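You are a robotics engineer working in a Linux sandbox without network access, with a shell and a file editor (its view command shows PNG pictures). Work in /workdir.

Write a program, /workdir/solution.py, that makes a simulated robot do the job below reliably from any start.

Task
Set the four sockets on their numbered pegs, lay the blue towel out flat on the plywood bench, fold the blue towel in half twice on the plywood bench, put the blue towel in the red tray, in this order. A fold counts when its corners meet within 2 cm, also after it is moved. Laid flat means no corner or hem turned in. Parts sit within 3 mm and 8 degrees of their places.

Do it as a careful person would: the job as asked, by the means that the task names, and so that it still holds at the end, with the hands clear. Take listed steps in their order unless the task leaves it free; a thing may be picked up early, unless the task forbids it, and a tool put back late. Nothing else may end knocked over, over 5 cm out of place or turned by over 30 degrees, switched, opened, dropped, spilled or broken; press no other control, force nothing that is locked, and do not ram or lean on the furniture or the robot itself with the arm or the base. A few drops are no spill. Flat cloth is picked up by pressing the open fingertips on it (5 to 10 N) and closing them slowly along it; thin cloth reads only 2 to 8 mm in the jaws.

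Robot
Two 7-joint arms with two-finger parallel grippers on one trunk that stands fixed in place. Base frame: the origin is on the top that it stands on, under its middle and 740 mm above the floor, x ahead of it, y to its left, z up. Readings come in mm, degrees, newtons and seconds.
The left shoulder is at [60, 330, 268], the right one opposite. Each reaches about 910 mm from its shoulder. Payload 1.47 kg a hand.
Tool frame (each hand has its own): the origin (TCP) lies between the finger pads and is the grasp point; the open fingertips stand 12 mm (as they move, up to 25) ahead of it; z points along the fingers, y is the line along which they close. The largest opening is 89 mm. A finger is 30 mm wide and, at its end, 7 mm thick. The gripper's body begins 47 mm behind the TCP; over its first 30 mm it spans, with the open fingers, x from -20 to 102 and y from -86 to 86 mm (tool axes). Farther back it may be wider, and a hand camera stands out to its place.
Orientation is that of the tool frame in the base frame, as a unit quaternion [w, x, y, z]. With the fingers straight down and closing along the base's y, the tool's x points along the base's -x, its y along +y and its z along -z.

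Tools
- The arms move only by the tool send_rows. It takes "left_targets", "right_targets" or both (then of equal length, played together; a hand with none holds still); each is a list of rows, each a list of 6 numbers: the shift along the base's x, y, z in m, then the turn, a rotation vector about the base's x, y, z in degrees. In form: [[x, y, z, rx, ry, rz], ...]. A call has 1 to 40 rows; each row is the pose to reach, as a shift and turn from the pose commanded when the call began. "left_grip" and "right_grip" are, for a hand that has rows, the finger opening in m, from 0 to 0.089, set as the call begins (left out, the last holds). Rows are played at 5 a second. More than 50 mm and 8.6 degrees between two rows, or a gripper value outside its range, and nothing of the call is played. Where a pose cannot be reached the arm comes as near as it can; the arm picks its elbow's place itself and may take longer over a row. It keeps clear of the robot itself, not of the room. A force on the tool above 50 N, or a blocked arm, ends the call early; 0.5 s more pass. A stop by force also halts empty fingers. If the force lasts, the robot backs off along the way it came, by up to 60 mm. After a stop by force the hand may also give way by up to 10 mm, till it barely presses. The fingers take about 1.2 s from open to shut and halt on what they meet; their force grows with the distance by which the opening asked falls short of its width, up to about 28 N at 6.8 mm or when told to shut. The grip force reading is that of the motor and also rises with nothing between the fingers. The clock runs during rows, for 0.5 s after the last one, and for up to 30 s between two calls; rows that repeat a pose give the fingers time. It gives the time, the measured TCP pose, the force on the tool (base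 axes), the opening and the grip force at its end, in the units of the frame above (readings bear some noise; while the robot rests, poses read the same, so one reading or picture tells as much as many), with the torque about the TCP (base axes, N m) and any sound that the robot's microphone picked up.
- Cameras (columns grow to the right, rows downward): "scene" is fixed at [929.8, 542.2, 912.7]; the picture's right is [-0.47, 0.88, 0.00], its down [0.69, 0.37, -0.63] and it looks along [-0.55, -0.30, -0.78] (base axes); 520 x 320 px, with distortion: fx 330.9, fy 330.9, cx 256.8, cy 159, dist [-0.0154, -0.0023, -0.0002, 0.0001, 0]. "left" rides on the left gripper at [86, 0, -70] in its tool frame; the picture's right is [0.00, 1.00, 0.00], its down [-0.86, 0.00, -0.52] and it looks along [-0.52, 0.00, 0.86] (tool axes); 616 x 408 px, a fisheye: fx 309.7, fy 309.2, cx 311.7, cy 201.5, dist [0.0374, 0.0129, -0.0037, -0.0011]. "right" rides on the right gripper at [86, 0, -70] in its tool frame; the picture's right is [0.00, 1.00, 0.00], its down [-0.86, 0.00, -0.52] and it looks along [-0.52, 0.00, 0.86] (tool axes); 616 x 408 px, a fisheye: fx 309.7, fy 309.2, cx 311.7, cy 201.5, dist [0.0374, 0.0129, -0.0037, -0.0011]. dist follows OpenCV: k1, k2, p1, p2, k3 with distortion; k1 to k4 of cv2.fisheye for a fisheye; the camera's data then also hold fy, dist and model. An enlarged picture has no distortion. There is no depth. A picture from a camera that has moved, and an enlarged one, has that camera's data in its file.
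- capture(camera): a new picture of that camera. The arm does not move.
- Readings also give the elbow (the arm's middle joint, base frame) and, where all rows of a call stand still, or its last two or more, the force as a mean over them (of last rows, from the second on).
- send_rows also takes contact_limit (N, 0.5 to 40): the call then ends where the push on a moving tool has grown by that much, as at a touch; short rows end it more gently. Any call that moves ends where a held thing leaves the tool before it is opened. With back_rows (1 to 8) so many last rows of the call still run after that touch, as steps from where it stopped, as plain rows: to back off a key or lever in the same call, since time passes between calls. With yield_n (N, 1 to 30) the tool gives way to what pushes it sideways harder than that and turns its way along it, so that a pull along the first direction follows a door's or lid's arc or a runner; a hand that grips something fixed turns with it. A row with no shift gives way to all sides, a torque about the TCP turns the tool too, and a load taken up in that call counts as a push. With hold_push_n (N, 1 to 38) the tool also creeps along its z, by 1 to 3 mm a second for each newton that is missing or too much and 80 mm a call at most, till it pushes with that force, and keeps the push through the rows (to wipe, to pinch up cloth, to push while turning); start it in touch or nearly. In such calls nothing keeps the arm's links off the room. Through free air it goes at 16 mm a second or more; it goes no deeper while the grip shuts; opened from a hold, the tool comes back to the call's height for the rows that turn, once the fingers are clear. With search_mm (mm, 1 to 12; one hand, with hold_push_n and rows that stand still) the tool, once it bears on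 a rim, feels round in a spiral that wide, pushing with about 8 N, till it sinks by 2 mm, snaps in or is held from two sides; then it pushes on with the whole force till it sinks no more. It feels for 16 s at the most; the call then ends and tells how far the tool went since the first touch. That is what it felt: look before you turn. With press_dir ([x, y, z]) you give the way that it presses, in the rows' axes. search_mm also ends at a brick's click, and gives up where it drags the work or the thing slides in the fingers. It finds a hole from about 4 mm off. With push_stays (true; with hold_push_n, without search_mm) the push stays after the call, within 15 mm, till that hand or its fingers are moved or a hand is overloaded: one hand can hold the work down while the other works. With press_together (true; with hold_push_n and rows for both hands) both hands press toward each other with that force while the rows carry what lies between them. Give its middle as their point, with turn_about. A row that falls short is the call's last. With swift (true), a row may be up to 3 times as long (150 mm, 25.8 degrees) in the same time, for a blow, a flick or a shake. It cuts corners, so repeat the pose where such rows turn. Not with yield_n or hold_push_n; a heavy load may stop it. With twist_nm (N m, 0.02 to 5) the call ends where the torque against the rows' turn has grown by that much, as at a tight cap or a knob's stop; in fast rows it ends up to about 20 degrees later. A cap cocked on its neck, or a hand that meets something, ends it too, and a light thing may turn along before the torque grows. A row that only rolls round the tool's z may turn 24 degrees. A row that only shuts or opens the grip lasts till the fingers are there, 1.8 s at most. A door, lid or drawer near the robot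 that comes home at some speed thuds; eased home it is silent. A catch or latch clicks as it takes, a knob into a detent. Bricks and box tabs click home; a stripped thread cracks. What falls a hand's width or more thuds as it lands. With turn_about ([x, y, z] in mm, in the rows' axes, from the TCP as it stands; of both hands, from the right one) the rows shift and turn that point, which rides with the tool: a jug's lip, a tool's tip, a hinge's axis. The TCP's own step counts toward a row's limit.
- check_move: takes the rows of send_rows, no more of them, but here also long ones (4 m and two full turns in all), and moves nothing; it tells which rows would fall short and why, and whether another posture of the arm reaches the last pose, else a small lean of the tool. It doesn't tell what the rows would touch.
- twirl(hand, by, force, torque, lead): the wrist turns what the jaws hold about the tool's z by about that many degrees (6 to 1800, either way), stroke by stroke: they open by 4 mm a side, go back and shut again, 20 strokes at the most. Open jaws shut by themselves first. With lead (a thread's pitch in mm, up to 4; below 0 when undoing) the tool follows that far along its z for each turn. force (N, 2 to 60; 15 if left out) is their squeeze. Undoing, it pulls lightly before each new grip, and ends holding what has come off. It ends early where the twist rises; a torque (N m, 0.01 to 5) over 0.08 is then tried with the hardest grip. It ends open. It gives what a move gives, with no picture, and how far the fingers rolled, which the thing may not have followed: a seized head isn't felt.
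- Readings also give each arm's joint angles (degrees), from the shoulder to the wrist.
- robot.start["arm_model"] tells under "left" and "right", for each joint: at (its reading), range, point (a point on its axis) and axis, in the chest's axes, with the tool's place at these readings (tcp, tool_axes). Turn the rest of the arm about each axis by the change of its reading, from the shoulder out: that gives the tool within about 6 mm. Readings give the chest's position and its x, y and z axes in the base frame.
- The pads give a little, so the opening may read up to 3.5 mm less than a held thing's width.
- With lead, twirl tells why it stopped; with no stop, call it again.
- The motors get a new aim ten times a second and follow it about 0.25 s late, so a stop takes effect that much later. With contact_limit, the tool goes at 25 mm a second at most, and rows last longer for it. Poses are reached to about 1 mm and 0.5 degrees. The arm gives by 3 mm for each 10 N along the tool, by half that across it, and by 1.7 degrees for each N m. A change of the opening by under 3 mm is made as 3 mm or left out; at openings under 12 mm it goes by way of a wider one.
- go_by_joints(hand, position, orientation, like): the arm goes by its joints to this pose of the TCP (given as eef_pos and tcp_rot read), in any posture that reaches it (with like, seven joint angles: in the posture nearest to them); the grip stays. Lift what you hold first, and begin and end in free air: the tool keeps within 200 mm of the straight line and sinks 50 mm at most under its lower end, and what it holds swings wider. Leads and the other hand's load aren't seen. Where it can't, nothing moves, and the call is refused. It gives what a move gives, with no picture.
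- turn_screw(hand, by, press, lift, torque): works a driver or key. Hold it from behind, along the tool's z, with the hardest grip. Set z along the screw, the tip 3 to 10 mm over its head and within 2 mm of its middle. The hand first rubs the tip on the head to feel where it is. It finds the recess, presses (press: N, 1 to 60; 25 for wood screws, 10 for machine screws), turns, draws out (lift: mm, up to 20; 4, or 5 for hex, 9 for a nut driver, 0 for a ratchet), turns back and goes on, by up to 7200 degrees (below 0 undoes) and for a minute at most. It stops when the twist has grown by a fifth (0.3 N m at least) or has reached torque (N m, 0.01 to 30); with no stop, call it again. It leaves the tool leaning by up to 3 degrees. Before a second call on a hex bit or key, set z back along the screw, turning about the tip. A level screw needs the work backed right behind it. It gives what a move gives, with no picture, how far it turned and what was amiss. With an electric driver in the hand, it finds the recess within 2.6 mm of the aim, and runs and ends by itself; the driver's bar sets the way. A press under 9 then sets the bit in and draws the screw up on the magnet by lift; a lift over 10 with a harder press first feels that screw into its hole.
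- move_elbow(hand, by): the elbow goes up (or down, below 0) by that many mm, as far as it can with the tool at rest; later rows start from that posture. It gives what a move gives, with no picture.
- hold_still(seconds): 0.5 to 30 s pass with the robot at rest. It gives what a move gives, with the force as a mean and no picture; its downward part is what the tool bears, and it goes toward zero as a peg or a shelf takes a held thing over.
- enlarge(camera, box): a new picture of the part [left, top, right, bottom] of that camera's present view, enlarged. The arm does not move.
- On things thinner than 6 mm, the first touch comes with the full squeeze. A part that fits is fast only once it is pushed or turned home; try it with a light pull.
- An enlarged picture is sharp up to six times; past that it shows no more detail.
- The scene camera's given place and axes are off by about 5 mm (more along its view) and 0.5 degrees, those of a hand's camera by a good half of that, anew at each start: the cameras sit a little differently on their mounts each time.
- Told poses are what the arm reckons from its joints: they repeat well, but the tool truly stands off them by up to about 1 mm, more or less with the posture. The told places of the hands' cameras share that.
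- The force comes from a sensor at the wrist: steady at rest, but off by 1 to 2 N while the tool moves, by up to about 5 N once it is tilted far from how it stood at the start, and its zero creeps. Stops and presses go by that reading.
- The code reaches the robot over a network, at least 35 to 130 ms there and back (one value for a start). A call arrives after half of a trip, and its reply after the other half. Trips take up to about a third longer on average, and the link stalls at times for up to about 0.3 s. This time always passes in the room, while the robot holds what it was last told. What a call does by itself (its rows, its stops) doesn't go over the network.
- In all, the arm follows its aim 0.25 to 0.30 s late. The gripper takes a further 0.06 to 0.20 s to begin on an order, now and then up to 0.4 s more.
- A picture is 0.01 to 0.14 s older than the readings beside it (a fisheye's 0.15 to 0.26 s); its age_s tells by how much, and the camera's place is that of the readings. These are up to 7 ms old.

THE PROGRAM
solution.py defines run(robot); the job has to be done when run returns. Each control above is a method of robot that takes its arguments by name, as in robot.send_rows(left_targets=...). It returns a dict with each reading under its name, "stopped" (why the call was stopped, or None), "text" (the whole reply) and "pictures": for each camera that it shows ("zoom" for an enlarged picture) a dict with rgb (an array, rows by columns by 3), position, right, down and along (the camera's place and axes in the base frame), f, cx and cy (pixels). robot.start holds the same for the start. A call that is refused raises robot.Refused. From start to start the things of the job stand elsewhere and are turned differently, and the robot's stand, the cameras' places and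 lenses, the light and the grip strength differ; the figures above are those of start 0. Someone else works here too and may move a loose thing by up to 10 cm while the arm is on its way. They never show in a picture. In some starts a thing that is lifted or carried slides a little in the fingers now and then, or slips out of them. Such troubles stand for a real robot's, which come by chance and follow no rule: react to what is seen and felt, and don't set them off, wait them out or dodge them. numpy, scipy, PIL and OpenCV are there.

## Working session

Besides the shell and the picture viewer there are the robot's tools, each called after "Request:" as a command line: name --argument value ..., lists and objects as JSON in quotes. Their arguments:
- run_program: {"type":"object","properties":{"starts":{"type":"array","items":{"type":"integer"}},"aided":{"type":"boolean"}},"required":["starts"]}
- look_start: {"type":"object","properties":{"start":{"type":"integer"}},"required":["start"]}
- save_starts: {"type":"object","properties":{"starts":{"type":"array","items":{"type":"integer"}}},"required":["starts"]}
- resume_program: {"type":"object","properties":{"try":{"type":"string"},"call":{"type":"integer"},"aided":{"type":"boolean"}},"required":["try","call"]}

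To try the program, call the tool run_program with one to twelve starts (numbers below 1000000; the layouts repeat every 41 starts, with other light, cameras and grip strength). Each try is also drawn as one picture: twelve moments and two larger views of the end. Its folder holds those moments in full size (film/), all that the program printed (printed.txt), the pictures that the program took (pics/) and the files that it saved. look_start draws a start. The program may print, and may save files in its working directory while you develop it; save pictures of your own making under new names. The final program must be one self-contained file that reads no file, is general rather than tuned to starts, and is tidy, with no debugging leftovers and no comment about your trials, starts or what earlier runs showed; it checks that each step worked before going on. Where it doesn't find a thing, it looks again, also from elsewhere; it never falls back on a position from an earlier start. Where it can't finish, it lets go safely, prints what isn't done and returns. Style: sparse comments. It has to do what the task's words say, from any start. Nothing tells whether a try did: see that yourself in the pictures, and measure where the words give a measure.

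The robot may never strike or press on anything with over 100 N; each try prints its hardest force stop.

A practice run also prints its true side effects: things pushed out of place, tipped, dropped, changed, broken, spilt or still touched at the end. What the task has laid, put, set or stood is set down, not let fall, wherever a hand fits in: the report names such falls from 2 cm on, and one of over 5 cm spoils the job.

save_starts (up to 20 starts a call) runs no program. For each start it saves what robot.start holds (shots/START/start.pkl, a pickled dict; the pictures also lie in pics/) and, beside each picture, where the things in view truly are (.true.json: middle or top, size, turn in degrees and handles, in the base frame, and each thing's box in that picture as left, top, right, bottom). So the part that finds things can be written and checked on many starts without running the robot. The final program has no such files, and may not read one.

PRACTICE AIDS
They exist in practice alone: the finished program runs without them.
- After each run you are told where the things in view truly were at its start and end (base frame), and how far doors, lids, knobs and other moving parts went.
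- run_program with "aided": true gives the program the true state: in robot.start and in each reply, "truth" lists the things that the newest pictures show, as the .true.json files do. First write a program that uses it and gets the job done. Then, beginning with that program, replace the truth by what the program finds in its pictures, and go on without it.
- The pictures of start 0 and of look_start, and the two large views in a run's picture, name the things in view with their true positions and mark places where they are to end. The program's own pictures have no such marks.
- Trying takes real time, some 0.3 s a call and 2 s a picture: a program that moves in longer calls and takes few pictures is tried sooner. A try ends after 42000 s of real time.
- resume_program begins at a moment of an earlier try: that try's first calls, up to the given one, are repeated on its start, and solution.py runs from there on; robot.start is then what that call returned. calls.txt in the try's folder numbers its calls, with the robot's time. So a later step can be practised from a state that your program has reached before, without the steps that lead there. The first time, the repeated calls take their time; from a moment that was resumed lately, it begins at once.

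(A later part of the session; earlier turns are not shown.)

View /workdir/tmp/m.png

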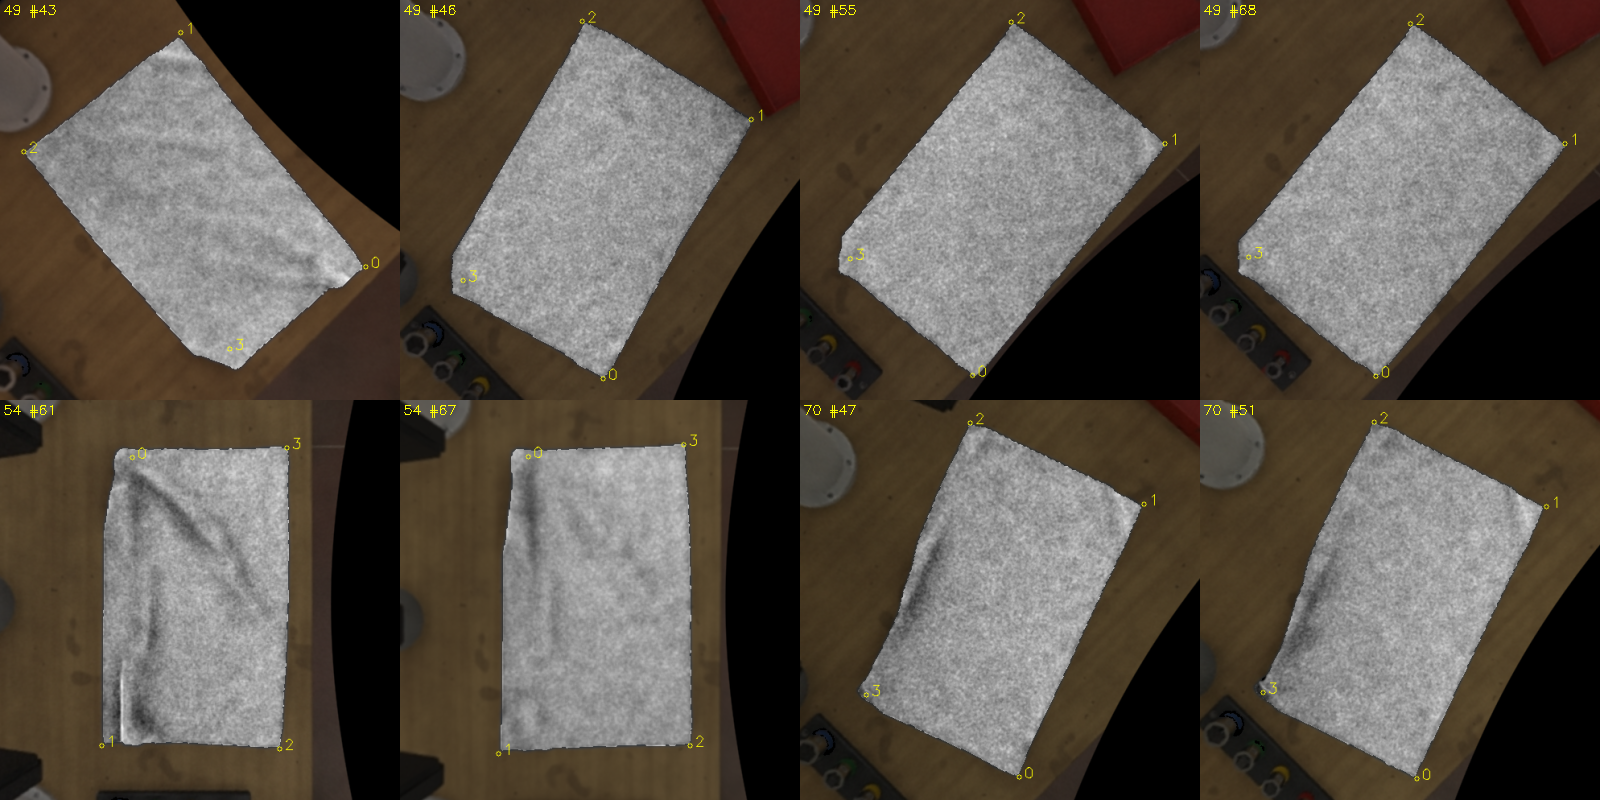

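```bash
cd /workdir && wc -l src/*.py && cat src/towel.py
```

```text
   268 src/arms.py
   172 src/base.py
    93 src/bench.py
   250 src/cloth.py
    89 src/dbg.py
    63 src/dbg2.py
    38 src/edges.py
    84 src/eyes.py
   360 src/folder.py
    13 src/main.py
   395 src/sockets.py
   262 src/things.py
   638 src/towel.py
  2725 total
HOVER, LOW, HIGH = 150.0, 280.0, 860.0
HELD, LAYER = 1.25, 1.1
# Turning a half over: angle, share of the way, height. Kept low, so that the fold only rolls on and no slack is left.
TURN = ((35, 0.05, 35), (70, 0.15, 60), (105, 0.32, 75), (135, 0.52, 72), (160, 0.75, 50), (180, 1, 12))
PINCH, PLUCK, STROKE, PUSH = 36.0, 50.0, 55.0, 80.0
JUT, DIAGONAL = 28.0, heading((SHORT, LONG))


def on_tips(xy, z, yaw, lean=(0.0, 0.0)):
    """The pose that has the shut fingertips at this place."""
    p = pose(xy, z, yaw, lean)
    p[:3] += swing(p[4:]).apply(24 * UP)
    return p


def on_lower_tip(xy, z, opening, yaw, lean):
    p = pose(xy, z, yaw, lean)
    rot = tool_rot(p)
    p[:3] += rot.apply([0, np.sign(rot.apply([0, 1, 0])[2]) * opening / 2, -fingertip(opening)])
    return p


def tips_of(p):
    return p[:3] - swing(p[4:]).apply(24 * UP)


def shifted(p, by):
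    return p + np.r_[by, 0, 0, 0, 0]


def turned(v, angle):
    return toward(angle) @ [v, across(v)]


def beside(point, yaw, lean, back):
    """Camera down, the fingers toward this point from where yaw heads."""
    return pose(point[:2] + back * toward(yaw), point[2], yaw, -lean * toward(yaw))


class Spot:
    """A place to take hold, the heading along which the jaws close there, and that in which the cloth runs off.

    From a closer view, update tells where the place has got to."""

    def __init__(self, xy, closing, inward=0.0, update=None, opening=PINCH, corner=False):
        self.xy, self.closing, self.inward = xy, closing, inward
        self.update, self.opening, self.corner = update, opening, corner
        self.caught = corner and update is None

    @classmethod
    def on_hem(cls, sheet, hem, along):
        xy = hem.spot(along)
        return cls(xy, heading(hem.along), heading(hem.tip.inward), lambda seen: xy + sheet.slide(seen, xy))

    @classmethod
    def on_corner(cls, sheet, tip, inset=38, opening=PINCH):
        xy = tip.xy + inset * tip.inward
        return cls(xy, heading(tip.inward), heading(tip.inward), lambda seen: xy + sheet.slide(seen, xy), opening, True)

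    @classmethod
    def on_side(cls, sheet, ends, near, inward):
        xy = sheet.nearest(near) + 19 * inward
        return cls(xy, heading(inward) + 90, heading(inward), lambda seen: xy + sheet.slide(seen, xy, *ends))

    @classmethod
    def anywhere(cls, xy, closing):
        def update(seen):
            if seen.depth(xy) < 8:
                raise Trouble("the towel does not lie as expected")
            return xy

        return cls(xy, closing, closing, update, PLUCK)


class Bite:
    """A hold by the faces on what juts out over the bench's edge; the lower fingertip gets as near to its aim as it can."""

    def __init__(self, aim, edge, inward, opening, yaw, lean):
        self.opening, self.attitude = opening, (yaw, lean)
        low = 13 - opening * toward(np.linalg.norm(lean))[1]
        p = on_lower_tip(aim, low, opening, yaw, lean)
        points = p[:3] + tool_rot(p).apply(hand_points(opening))
        self.short = ((points[points[:, 2] < 6, :2] - edge) @ inward).max() + 4
        self.tip = aim - max(0, self.short + 3) * inward
        # The finger comes in close to the bench and rises outward, along the arc of the drooping cloth.
        arc = aim - self.short * inward - self.tip
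        self.way = [on_lower_tip(self.tip - back * unit(lean) + share * arc, z, opening, yaw, lean) for back, share, z in (
            (60, 1, 70), (60, 1, low), (0, 1, low), (0, 1, 0.75 * low), (0, 0.3, 0.45 * low), (0, 0, 0.15 * low), (0, 0, 4))]

    def closed_to(self, opening):
        return on_lower_tip(self.tip, 5, opening, *self.attitude)


class Packet:
    """The twice folded towel: its middle, and the ways along its hem and its side from where the four corners meet."""

    def __init__(self, middle, hem, side):
        self.middle, self.axes = middle, np.array([hem, side])
        self.corner = middle - [SHORT / 4, LONG / 4] @ self.axes
        self.sense = np.sign(across(hem) @ side)

    def way(self, slant):
        return toward(slant) @ self.axes

    def moved(self, middle, turn):
        return Packet(middle, *(turned(v, turn) for v in self.axes))

    def cover(self):
        return self.middle + Grid((0, 0), (SHORT / 4, LONG / 4), SHORT / 8).points()[..., :2] @ self.axes


class Landing:
    """Where the middle of a held line ends, its heading and its way of travel.

    The descent tells how far back and how high it goes till then; beyond is the room that the hands need after it."""

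    def __init__(self, end, angle, n, descent, beyond=0):
        self.end, self.angle, self.n, self.descent, self.beyond = end, angle, n, descent, beyond

    def stations(self, span):
        return [(self.end - back * self.n, self.angle, span, z) for back, z in self.descent]


class Overhang(Landing):
    """The doubled towel, drawn in over the bench's edge so that no corner hooks under, till one pair of corners juts out.

    There a hand can take both layers by their faces. The other, the keeper, still holds that end of the fold."""

    def __init__(self, edge, inward, skew, keeper):
        n, hang = toward(heading(inward) - skew), LONG / 2 - 12
        self.edge, self.inward, self.skew, self.sense = edge, inward, skew, np.sign(skew)
        self.keeper, self.out = keeper, -self.sense * across(n)
        self.near = edge - (41 + abs(skew) / 6) * inward
        self.far = self.near - SHORT * self.out
        start, angle = hang + 115, 90 + wrap(heading(self.out) + (-90 if keeper == "left" else 90))
        super().__init__((self.near + self.far) / 2 + (hang - 3) * n, angle, n,
                         [(start, hang + 22), (start, hang - 65), (160, 95), (65, 70), (0, 8)])
        self.holds = [self.end + s * (SHORT / 2 - 19) * self.out for s in (1, -1)]

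    def stations(self, span):
        """It sets out less askew, so that all corners hang beyond the edge."""
        stations, turn = super().stations(span), 1.2 * (self.skew - 20 * self.sense)
        shift = span / 2 * (self.out - toward(heading(self.out) + turn))
        return [(middle + shift, angle + turn, span, z) for middle, angle, _, z in stations[:2]] + stations[2:]

    def keeping(self, yaw, tilt):
        """The keeper's way when this half is turned over."""
        a, b = self.holds
        return [on_tips(a + share * (b - a), z, yaw - self.sense * angle, -tilt * toward(angle)[1] * self.n) for angle, share, z in TURN]

    def taking(self, arms):
        """For each way of the other hand: cost, bite and way over."""
        for lean, slant, camera in itertools.product((58, 45), (10, -10, 30), (0, 180)):
            yaw = arms.easy_yaw(other(self.keeper), self.near, heading(self.n) + camera)
            attitudes = [(yaw + self.sense * (angle - 90) * (1 - slant / 90),
                          lean * turned(self.n, self.sense * slant * toward(angle)[1])) for angle, *_ in ((0,), *TURN)]
            bite = Bite(self.near + 19 * self.n - 15 * self.out, self.edge, self.inward, 88, *attitudes[0])
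            if bite.short < 4:
                way = [(self.holds[1] - self.holds[0]) @ self.n - 2, (self.far + self.near - 2 * bite.tip) @ self.out + 6]
                over = [on_tips(bite.tip + share * np.dot(way, [self.n, self.out]), z, *attitude)
                        for (_, share, z), attitude in zip(TURN, attitudes[1:])]
                yield (58 - lean) / 8 + abs(slant - 10) / 15 + max(0, bite.short + 10) / 2, bite, over


class ClothHands:
    """Pinching, hanging and laying, with the choice of where."""

    def __init__(self, worker):
        self.worker, self.arms, self.eyes, self.bench = worker, worker.arms, worker.eyes, worker.bench
        self.holding = {}
        self.spoilt = []

    def map_room(self, tray):
        def inside(mask):
            return (ndimage.distance_transform_edt(mask) - ndimage.distance_transform_edt(~mask)) * bench.grid.step

        bench = self.bench
        xy = bench.grid.points()[..., :2]
        bench.relief = np.maximum(WALL_TOP * ndimage.binary_dilation(bench.wall), RIM_TOP * (abs(tray.gap(xy) + 2) < 9))
        free = ~bench.wall & (tray.gap(xy) > 0) & (bench.rail.gap(xy) > 0) & (np.linalg.norm(xy, axis=2) > 55)
        for hand in HANDS:
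            free &= np.linalg.norm(xy - self.arms.shoulder[hand][:2], axis=2) > 68
        self.room, self.clear = inside(free & bench.top), inside(free)
        cells = xy[::4, ::4][self.room[::4, ::4] > 10]
        self.cells = cells[self.awkward("left", cells) + self.awkward("right", cells) < 40]
        self.centre = self.cells[np.argmin(self.cramped(self.cells, 250) / 20 + self.awkward_pair(
            self.cells + [0, 230], self.cells - [0, 230]))]
        self.spot = self.cells[np.argmin(self.cramped(self.cells, 220) + (((self.cells - [300, 0]) / 14) ** 2).sum(1))]

    def cramped(self, xy, margin):
        return (np.maximum(0, margin - self.bench.lookup(self.room, xy)) / 10) ** 2

    def hemmed_in(self, xy, margin):
        """As cramped, but beyond the bench's edge there is room."""
        return (np.maximum(0, margin - self.bench.lookup(self.clear, xy)) / 10) ** 2

    def awkward(self, hand, xy):
        """A quick guess at the strain of working at these places."""
        own, apart = (np.linalg.norm(xy - self.arms.shoulder[h][:2], axis=-1) for h in (hand, other(hand)))
        return ((np.maximum(0, 300 - own) / 45) ** 2 + (np.maximum(0, own - 540) / 55) ** 2
                + (np.maximum(0, 300 - apart) / 30) ** 2 + (np.maximum(0, 130 - xy[..., 0]) / 30) ** 2)

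    def awkward_pair(self, a, b):
        sine = (a - b)[..., 1] / np.linalg.norm(a - b, axis=-1)
        return np.minimum(self.awkward("left", a) + self.awkward("right", b) + 2 * (1 - sine) ** 4,
                          self.awkward("left", b) + self.awkward("right", a) + 2 * (1 + sine) ** 4)

    def aloft(self, hand, xy, z, yaw, tilt=(0.0, 0.0)):
        """The fingertips at this place, leaning no more than the arm's length demands."""
        out = self.arms.outward(hand, xy)
        sense = 1 if self.arms.stretch(hand, on_tips(xy, z, yaw)) > 400 else -1
        for lean in range(0, 64, 3):
            p = on_tips(xy, max(z, 7 + lean / 4), yaw, sense * lean * out + tilt)
            if 190 < self.arms.stretch(hand, p) < 610:
                break
        return p

    def toil(self, hand, p, opening=PINCH):
        """The strain of a pose; without bound where the hand would touch something other than the bench."""
        points = p[:3] + tool_rot(p).apply(hand_points(opening))
        height = self.bench.height(points[:, :2], margin=6, cloth=0)
        return math.inf if ((height > 0) & (points[:, 2] < height + 5)).any() else self.arms.strain(hand, p)

    def worst(self, hand, poses):
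        return max(self.toil(hand, p) for p in poses)

    def pinches(self, hand, spot, stroke=0):
        """Cost and pose of each way for this hand to take hold there, or to stroke this far outward."""
        options = []
        for turn, pitch in itertools.product((0, -180, 180), (0, -12, -24, 12, 24)):
            yaw = self.arms.easy_yaw(hand, spot.xy, spot.closing + 90, 180) + turn
            p = on_tips(spot.xy + np.sign(pitch) * 8 * toward(yaw), abs(pitch) / 4, yaw, pitch * toward(yaw))
            cost = max(self.toil(hand, shifted(p, -out * toward(spot.inward)), spot.opening) for out in {0, stroke})
            cost += abs(pitch) / (4 if spot.opening > PLUCK else 15) + 5 * sum(dist(p, old) < 14 for old in self.spoilt)
            options.append((cost, p))
        return cheapest(options)

    def singles(self, hands, spot, cost=0.0, stroke=0):
        return [(cost + more, {hand: (p, spot)}) for hand in hands for more, p in self.pinches(hand, spot, stroke)]

    def pairings(self, left, right):
        crossing = 2 * (1 - unit(left.xy - right.xy)[1]) ** 4
        for (cost, p), (more, q) in itertools.product(self.pinches("left", left), self.pinches("right", right)):
            gap = min(hand_gap(p, q), hand_gap(on_tips(left.xy, 0, p[3]), on_tips(right.xy, 0, q[3])))
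            if gap > 16 and crossing < 8.5:
                yield cost + more + crossing + (max(0, 45 - gap) / 16) ** 2, {"left": (p, left), "right": (q, right)}

    def hover(self, p):
        return raised(p, HOVER - p[2])

    def approach(self, grips):
        """Brings the hands, one after the other, over their pinches if the way down is open."""
        arms = self.arms
        for order in itertools.permutations(grips):
            ways = {hand: [arms.aim[hand]] for hand in grips}
            for hand in order:
                for p in arms.way(hand, self.hover(grips[hand][0]), TRAVEL):
                    for h in grips:
                        ways[h].append(p if h == hand else ways[h][-1])
            if arms.possible({h: ways[h] + [grips[h][0]] for h in grips}):
                for hand in order:
                    p, spot = grips[hand]
                    arms.move(hand, *arms.way(hand, self.hover(p), TRAVEL), grip=spot.opening)
                return True
        return False

    def reach(self, options):
        """Approaches the cheapest option that works; each is a cost and, hand by hand, a pose and its spot."""
        for (_, grips), afresh in itertools.product(cheapest(options, 12), (False, True)):
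            for hand in HANDS:
                if hand not in self.holding and (afresh or hand not in grips or self.arms.astray(hand)):
                    self.worker.park(hand)
            if self.approach(grips):
                return grips
        raise Trouble("the towel is out of reach")

    def glance(self, hand):
        return Sheet(self.bench, [self.eyes.look(hand)], self.arms.aim[hand], half=300, step=1.0)

    def take(self, options):
        """Both hands look before either touches, and they close together, so that neither pulls the other's place away."""
        grips, poses = self.reach(options), {}
        self.spoilt += [p for p, _ in grips.values()]
        for hand, (p, spot) in grips.items():
            poses[hand] = shifted(p, spot.update(self.glance(hand)) - spot.xy)
        self.arms.follow({hand: [self.hover(p), raised(p, 30)] for hand, p in poses.items()})
        for hand, (_, spot) in grips.items():
            self.holding[hand] = spot
            if spot.opening == PLUCK and self.pluck(hand, poses[hand]):
                del poses[hand]
        self.pinch(poses)
        if min(map(self.arms.width, grips)) < HELD:
            raise Trouble("the pinch is empty")
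        del self.spoilt[-len(grips):]
        return grips

    def touch(self, hand, p):
        halt = self.arms.attempt({hand: [raised(p, -5)]}, contact_limit=4)
        if not halt or "reach" in halt:
< truncated lines 315-386 >
        middle, angle, span = self.line()
        for share in (0, 0.3, 0.6, 1):
            stations = [(middle + share * u ** 2 * (self.centre - middle), angle, span - 4, u * z) for u in (1 / 3, 2 / 3, 1)]
            taut = self.abreast([(stations[-1][0], angle, longest, z)], turns)
            ways = self.abreast(stations, turns)
            if arms.possible({hand: ways[hand] + taut[hand] for hand in HANDS}):
                break
        else:
            raise Trouble("the towel cannot be lifted there")
        arms.follow(ways, speed=130)
        self.tauten(longest)

    def tauten(self, longest):
        arms, (middle, angle, _) = self.arms, self.line()
        taut = self.abreast([(middle, angle, longest, tips_of(arms.aim["left"])[2])], self.turns())

        def tension():
            return (arms.force("right") - arms.force("left"))[:2] @ toward(angle) / 2

        slack = tension()
        for _ in range(4):
            if not arms.attempt(taut, contact_limit=2.2) or tension() > slack + 1.3:
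                break
        self.check_hold()
        return self.line()[2]

    def check_hold(self):
        if min(self.arms.width(hand) for hand in self.holding) < 1:
            raise Trouble("the towel slipped")

    def descent(self, hang, drag, last=7):
        """How far short of its end and how high the held edge goes while a hanging sheet is laid."""
        taut = [(hang * u ** 2 + drag * (0.6 * u ** 3 + 0.4 * u), hang * u) for u in (0.85, 0.65, 0.45, 0.25)]
        return [(hang + drag + 45, hang + 22), *taut, (0, last)]

    def lay_places(self, shape, full_drag, sides, onward, last):
        """Where to lay a hanging sheet; shape is its outline along and behind the held line."""
        cover = np.linspace(np.linspace(shape[0], shape[1], 5), np.linspace(shape[3], shape[2], 5), 6).reshape(-1, 2)
        hang, span = cover[:, 1].max(), self.line()[2]
        for angle, side, drag in itertools.product(range(0, 181, 10), sides, (full_drag, 5)):
            e = toward(angle)
            n = side * across(e)

            def place(s, t):
                return self.cells + s * e - t * n

            cost = np.max([self.cramped(place(s, t), 40) + 3 * self.hemmed_in(place(s, t), 25)
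                           + self.hemmed_in(place(s, t + drag), 10) / 3 for s, t in cover], 0)
            cost[cost > 70] = math.inf
            for back, weight in ((0, 1), (hang + drag + 45, 0.15)):
                cost += weight * (self.awkward("left", place(span / 2, back)) + self.awkward("right", place(-span / 2, back)))
            cost += 2 * (1 - e[1]) ** 4 + onward(place) + (full_drag - drag) / 20
            for _ in range(2):
                best = int(np.argmin(cost))
                yield cost[best], Landing(self.cells[best], angle, n, self.descent(hang, drag, last), 35)
                cost = cost + 99 * (np.linalg.norm(self.cells - self.cells[best], axis=1) < 35)

    def lay(self, places):
        """Draws what hangs between the hands down on the bench, at the cheapest of these landings that works."""
        arms, turns = self.arms, self.turns()
        middle, angle, span = self.line()
        options = []
        for cost, place in cheapest(places, 50):
            down = place.stations(span - 3)
            over = [(middle + s * (down[0][0] - middle), angle + s * (down[0][1] - angle), *down[0][2:]) for s in (0.25, 0.5, 0.75, 1)]
            over, down = self.abreast(over, turns), self.abreast(down, turns)
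            cost += sum(self.worst(hand, way + [shifted(way[-1], place.beyond * place.n)]) for hand, way in down.items())
            options.append((cost + abs(place.angle - angle) / 60, place, over, down))
        for _, place, over, down in cheapest(options):
            if arms.possible({hand: [*over[hand], shifted(way[0], -20 * place.n), *way] for hand, way in down.items()}):
                arms.follow(over, speed=140)
                arms.wait(0.5)
                self.check_hold()
                arms.follow(down, speed=110)
                return place
        raise Trouble("there is no room for the towel")

    def release(self, hands, aside=(0, 0)):
        hands = list(hands)
        for hand in hands:
            del self.holding[hand]
        self.arms.grip(hands, 30)
        self.arms.attempt({hand: [raised(shifted(self.arms.aim[hand], aside), z) for z in (3, 100)] for hand in hands})

    def unpinch(self, n):
        """Lands the two held corners tip outward, draws them taut and opens the pinches while pressing."""
        arms, line = self.arms, toward(self.line()[1])

        def moved(*steps):
            return {hand: [raised(shifted(arms.aim[hand], out * self.worker.side(hand) * line + on * n), up)
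                           for out, on, up in steps] for hand in HANDS}

        arms.follow(moved((-10, -3, -13), (-17, -5, -21), (-3, 13, -21)), speed=60)
        for hand in HANDS:
            arms.attempt({hand: [raised(arms.aim[hand], -12)]}, contact_limit=4)
        self.holding = {}
        arms.send(moved(*[(0, 0, -2.4)] * 4), {hand: 40 for hand in HANDS})
        arms.attempt(moved((14, 14, 0)), speed=60)
        arms.attempt(moved((0, 0, 100)))

    def bite(self, hand, bite, layers):
        """The lower finger stays in place while the jaws shut."""
        arms = self.arms
        arms.move(hand, *bite.way[:2], grip=bite.opening)
        if not arms.attempt({hand: bite.way[2:]}, contact_limit=6):
            for opening in np.arange(0, bite.opening, 22)[::-1]:
                arms.send({hand: [bite.closed_to(opening)]}, {hand: opening})
        if not LAYER * (layers - 0.6) < arms.width(hand) < 20:
            arms.grip(hand, 40)
            arms.attempt({hand: [shifted(arms.aim[hand], -60 * unit(bite.attitude[1])), bite.way[0]]})
            raise Trouble("the corners were missed")
        self.holding[hand] = Spot(bite.tip, 0)

    def slip_out(self, hand):
        """Lets go of a bite and draws the fingers off it."""
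        arms, p = self.arms, self.arms.aim[hand]
        del self.holding[hand]
        p = on_lower_tip(tips_of(p), max(20, tips_of(p)[2]), 12, p[3], p[4:])
        arms.send({hand: [p]}, {hand: 12})
        arms.move(hand, raised(shifted(p, -50 * unit(p[4:])), 12), speed=60)
        arms.withdraw(hand, HOVER)

    def turn_over(self, place):
        """Takes the jutting corners from below and above, and with both hands turns their half over onto the other."""
        arms, keeper, hand = self.arms, place.keeper, other(place.keeper)
        options = cheapest((cost + self.worst(hand, bite.way + over), bite, over) for cost, bite, over in place.taking(arms))
        for (_, bite, over), tilt in itertools.product(options, (35, 15, 0)):
            keeping = place.keeping(arms.aim[keeper][3], tilt)
            if arms.possible({hand: bite.way + over, keeper: [arms.aim[keeper]] * len(bite.way) + keeping}):
                break
        else:
            raise Trouble("the corners are out of reach")
        self.bite(hand, bite, 2)
        arms.follow({hand: over, keeper: keeping}, speed=100)
        self.check_hold()
        self.slip_out(hand)
        self.release([keeper])

    def carryings(self, hand, packet, bite, tray):
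        """Cost, goal, way up and way down for each way to hang the packet by its corners and draw it down into the tray."""
        arms, (yaw, lean), hold = self.arms, bite.attitude, packet.axes @ (bite.tip - packet.corner)
        slant, hang = heading(packet.axes @ lean), dist(hold, (SHORT / 2, LONG / 2))

        def stance(packet, back, z, yaw, lean):
            """The higher the hand, the more nearly plumb is the packet's diagonal."""
            share, askew = np.clip((z - 30) / (hang - 30), 0, 1), DIAGONAL - slant
            xy = packet.corner + hold @ packet.axes + back * packet.way(DIAGONAL)
            return self.aloft(hand, xy, z, yaw + share * packet.sense * askew,
                              (1 - share) * lean * packet.way(slant) + share * askew * packet.way(DIAGONAL - 90))

        up = [stance(packet, share * hang, z, yaw, np.linalg.norm(lean)) for share, z in ((0.05, 85), (0.3, 185), (0.8, hang + 60))]
        # Drawn in over the rim, the lowest corner cannot turn under.
        descent = (hang + 80, hang + 60), (hang + 80, hang), (hang + 55, hang - 65), (hang - 50, hang - 95), (70, 80), (0, 28)
        for side, sense, lean in itertools.product((toward(tray.yaw), -toward(tray.yaw)), (1, -1), (50, 38)):
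            axes = sense * across(side), side
            goal = Packet(tray.middle + 16 * toward(slant) @ axes, *axes)
            last = arms.easy_yaw(hand, tray.middle, heading(packet.axes @ toward(yaw) @ axes))
            down = [stance(goal, back, z, last, lean) for back, z in descent]
            cost = self.worst(hand, [down[0], down[-1]]) / 2 + min(30, self.worst(hand, down)) / 5 + abs(last - yaw) / 60
            # It hangs hollow toward its underside, and lands true only with that side up.
            yield cost + dist(down[-1][4:], 50 * goal.way(slant)) / 3 + 100 * (goal.sense == packet.sense), goal, up, down

    def way_round(self, hand, goal):
        """The hand's lean turns with it."""
        p = self.arms.aim[hand]
        a, b, turn = tips_of(p), tips_of(goal), goal[3] - p[3]
        return [on_tips(a + s * (b - a), b[2], p[3] + s * turn, turned((1 - s) * p[4:] + s * turned(goal[4:], -turn), s * turn))
                for s in np.linspace(0, 1, 7)[1:]]

    def dangle(self, hand, z=HIGH, turn=0):
        """Lets the towel hang from level fingers, high over the open bench."""
        way = turn - 80 * self.worker.side(hand)
        return on_tips(self.spot, z, way, 95 * toward(way))

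    def find_tail(self, hand, tip):
        """Goes round the hanging towel's lower end, camera down. Gives nothing if that is out of view."""
        arms, views = self.arms, []
        yaws = self.worker.side(hand) * np.array([97, 67, 37]) - np.clip(tip[1], -40, 40) / 5
        for yaw in yaws[::1 if abs(arms.aim[hand][3]) > 55 else -1]:
            arms.attempt({hand: [beside(tip - 28 * UP, yaw, 60, 160)]}, grips={hand: OPEN})
            sights = low_points(self.eyes.look(hand), tip[:2])
            if sights:
                views.append(sights)
                tail = Tail(views, tip)
                tip = np.clip(tail.tip, at(self.spot - 130, LOW), at(self.spot + 130, LOW + 170))
            elif not views:
                break
        return tail if len(views) > 1 and dist(tail.tip, tip) < 1 else None

    def close_on(self, hand, tail, opening):
        """Comes up from below, the pads as nearly along the corner's plane as may be. Tells whether it holds."""
        arms, options = self.arms, []
        for yaw in self.worker.side(hand) * np.arange(20, 101, 5):
            way = [beside(tail.hold - 45 * UP, yaw, 85, 130), beside(tail.hold - 45 * UP, yaw, 108, 60), beside(tail.hold, yaw, 108, 5)]
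            askew = abs(wrap(yaw - tail.plane, 180))
            if askew < 33 and dist(beside(tail.hold, yaw, 0, 377)[:2], arms.shoulder[hand][:2]) > 250:
                options.append((askew ** 2 + (abs(yaw) - 55) ** 2 / 5, way))
        for _, way in cheapest(options):
            if arms.possible({hand: way}):
                arms.move(hand, *way[:2], grip=opening)
                arms.move(hand, way[2], speed=90)
                arms.grip(hand, 0)
                if arms.width(hand) > HELD:
                    self.holding[hand] = Spot(tail.hold, 0, corner=True)
                    return True
                arms.move(hand, way[0], grip=OPEN)
                break
        return False

    def catch(self, hand, opening):
        """Hangs the towel up and takes its lowest corner flat between the other hand's pads, which leaves no crease."""
        arms, free = self.arms, other(hand)
        heights = itertools.cycle((HIGH, 760, 660) if self.holding[hand].corner else (670, 590, 760, HIGH))
        z, turns, tip = next(heights), [0], at(self.spot, LOW + 50)
        if arms.astray(free) or dist(arms.aim[free][:2], self.spot) < 150 or arms.aim[free][2] < 280:
            self.worker.park(free)
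        if arms.aim[hand][2] < 200:
            arms.move(hand, arms.here(hand, z=200))
        for _ in range(9):
            if len(turns) > 1 or dist(arms.aim[hand], self.dangle(hand, z, turns[0])) > 1:
                arms.move(hand, *(self.dangle(hand, z, turn) for turn in turns), speed=200)
                arms.wait(1)
            self.check_hold()
            tail, turn = self.find_tail(free, tip), turns[-1]
            if not tail:
                z, turns, tip = next(heights), [turn], at(self.spot, LOW + 50)
                arms.attempt({free: [beside(tip, 60 * self.worker.side(free), 60, 220)]})
            elif tail.doubt < 3.5 and self.close_on(free, tail, opening):
                return
            else:
                askew = 55 * self.worker.side(free) - tail.plane
                more = min((t - turn for t in range(-45, 46, 5) if abs(t - turn) > 18), key=lambda t: abs(wrap(askew - t, 180)))
                turns = np.linspace(turn, turn + more, 5)
                tip = at(self.spot, 0) + Rotation.from_euler("z", more, degrees=True).apply(tail.tip - at(self.spot, 0))
        self.let_go()
        raise Trouble("no corner was caught")

    def level(self, upper):
        """Brings both holds side by side, fingers down, by turning the line between them. Tells how long that was."""
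        arms, lower, side = self.arms, other(upper), self.worker.side(upper)
        length = dist(arms.aim[upper][:3], arms.aim[lower][:3])
        radius = max(85, 0.4 * length)
        half = radius * toward(90 * side)
        arms.follow({upper: [pose(self.spot + 0.8 * half, 340 + radius, 0, 45 * toward(-50 * side)), pose(self.spot + half, 340, 90 * side)],
                     lower: [beside(at(self.spot - 0.7 * half, 340), -75 * side, 55, 0), pose(self.spot - half, 340, -90 * side)]}, speed=200)
        self.check_hold()
        return length

    def keep_one(self):
        """After a mishap: lets go with all but one hand that is worth going on with, and names it."""
        arms = self.arms
        aloft = [hand for hand, spot in self.holding.items() if arms.width(hand) > 1 and (arms.pos(hand)[2] > 90 or spot.caught)]
        for hand in [hand for hand in self.holding if hand not in aloft[:1]]:
            self.release([hand])
        return aloft[0] if aloft else None

    def let_go(self):
        """Puts down whatever is still held, in the open."""
        arms, hand = self.arms, self.keep_one()
        if hand and arms.pos(hand)[2] > 90:
            way = unit(self.centre - arms.shoulder[other(hand)][:2])
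            arms.attempt({hand: [self.aloft(hand, self.centre + t * way, z, arms.azimuth(hand, self.centre))
                                 for t, z in ((-60, 520), (70, 40))]}, speed=200)
        if hand:
            self.release([hand])
        for hand in HANDS:
            arms.withdraw(hand, HOVER)
```

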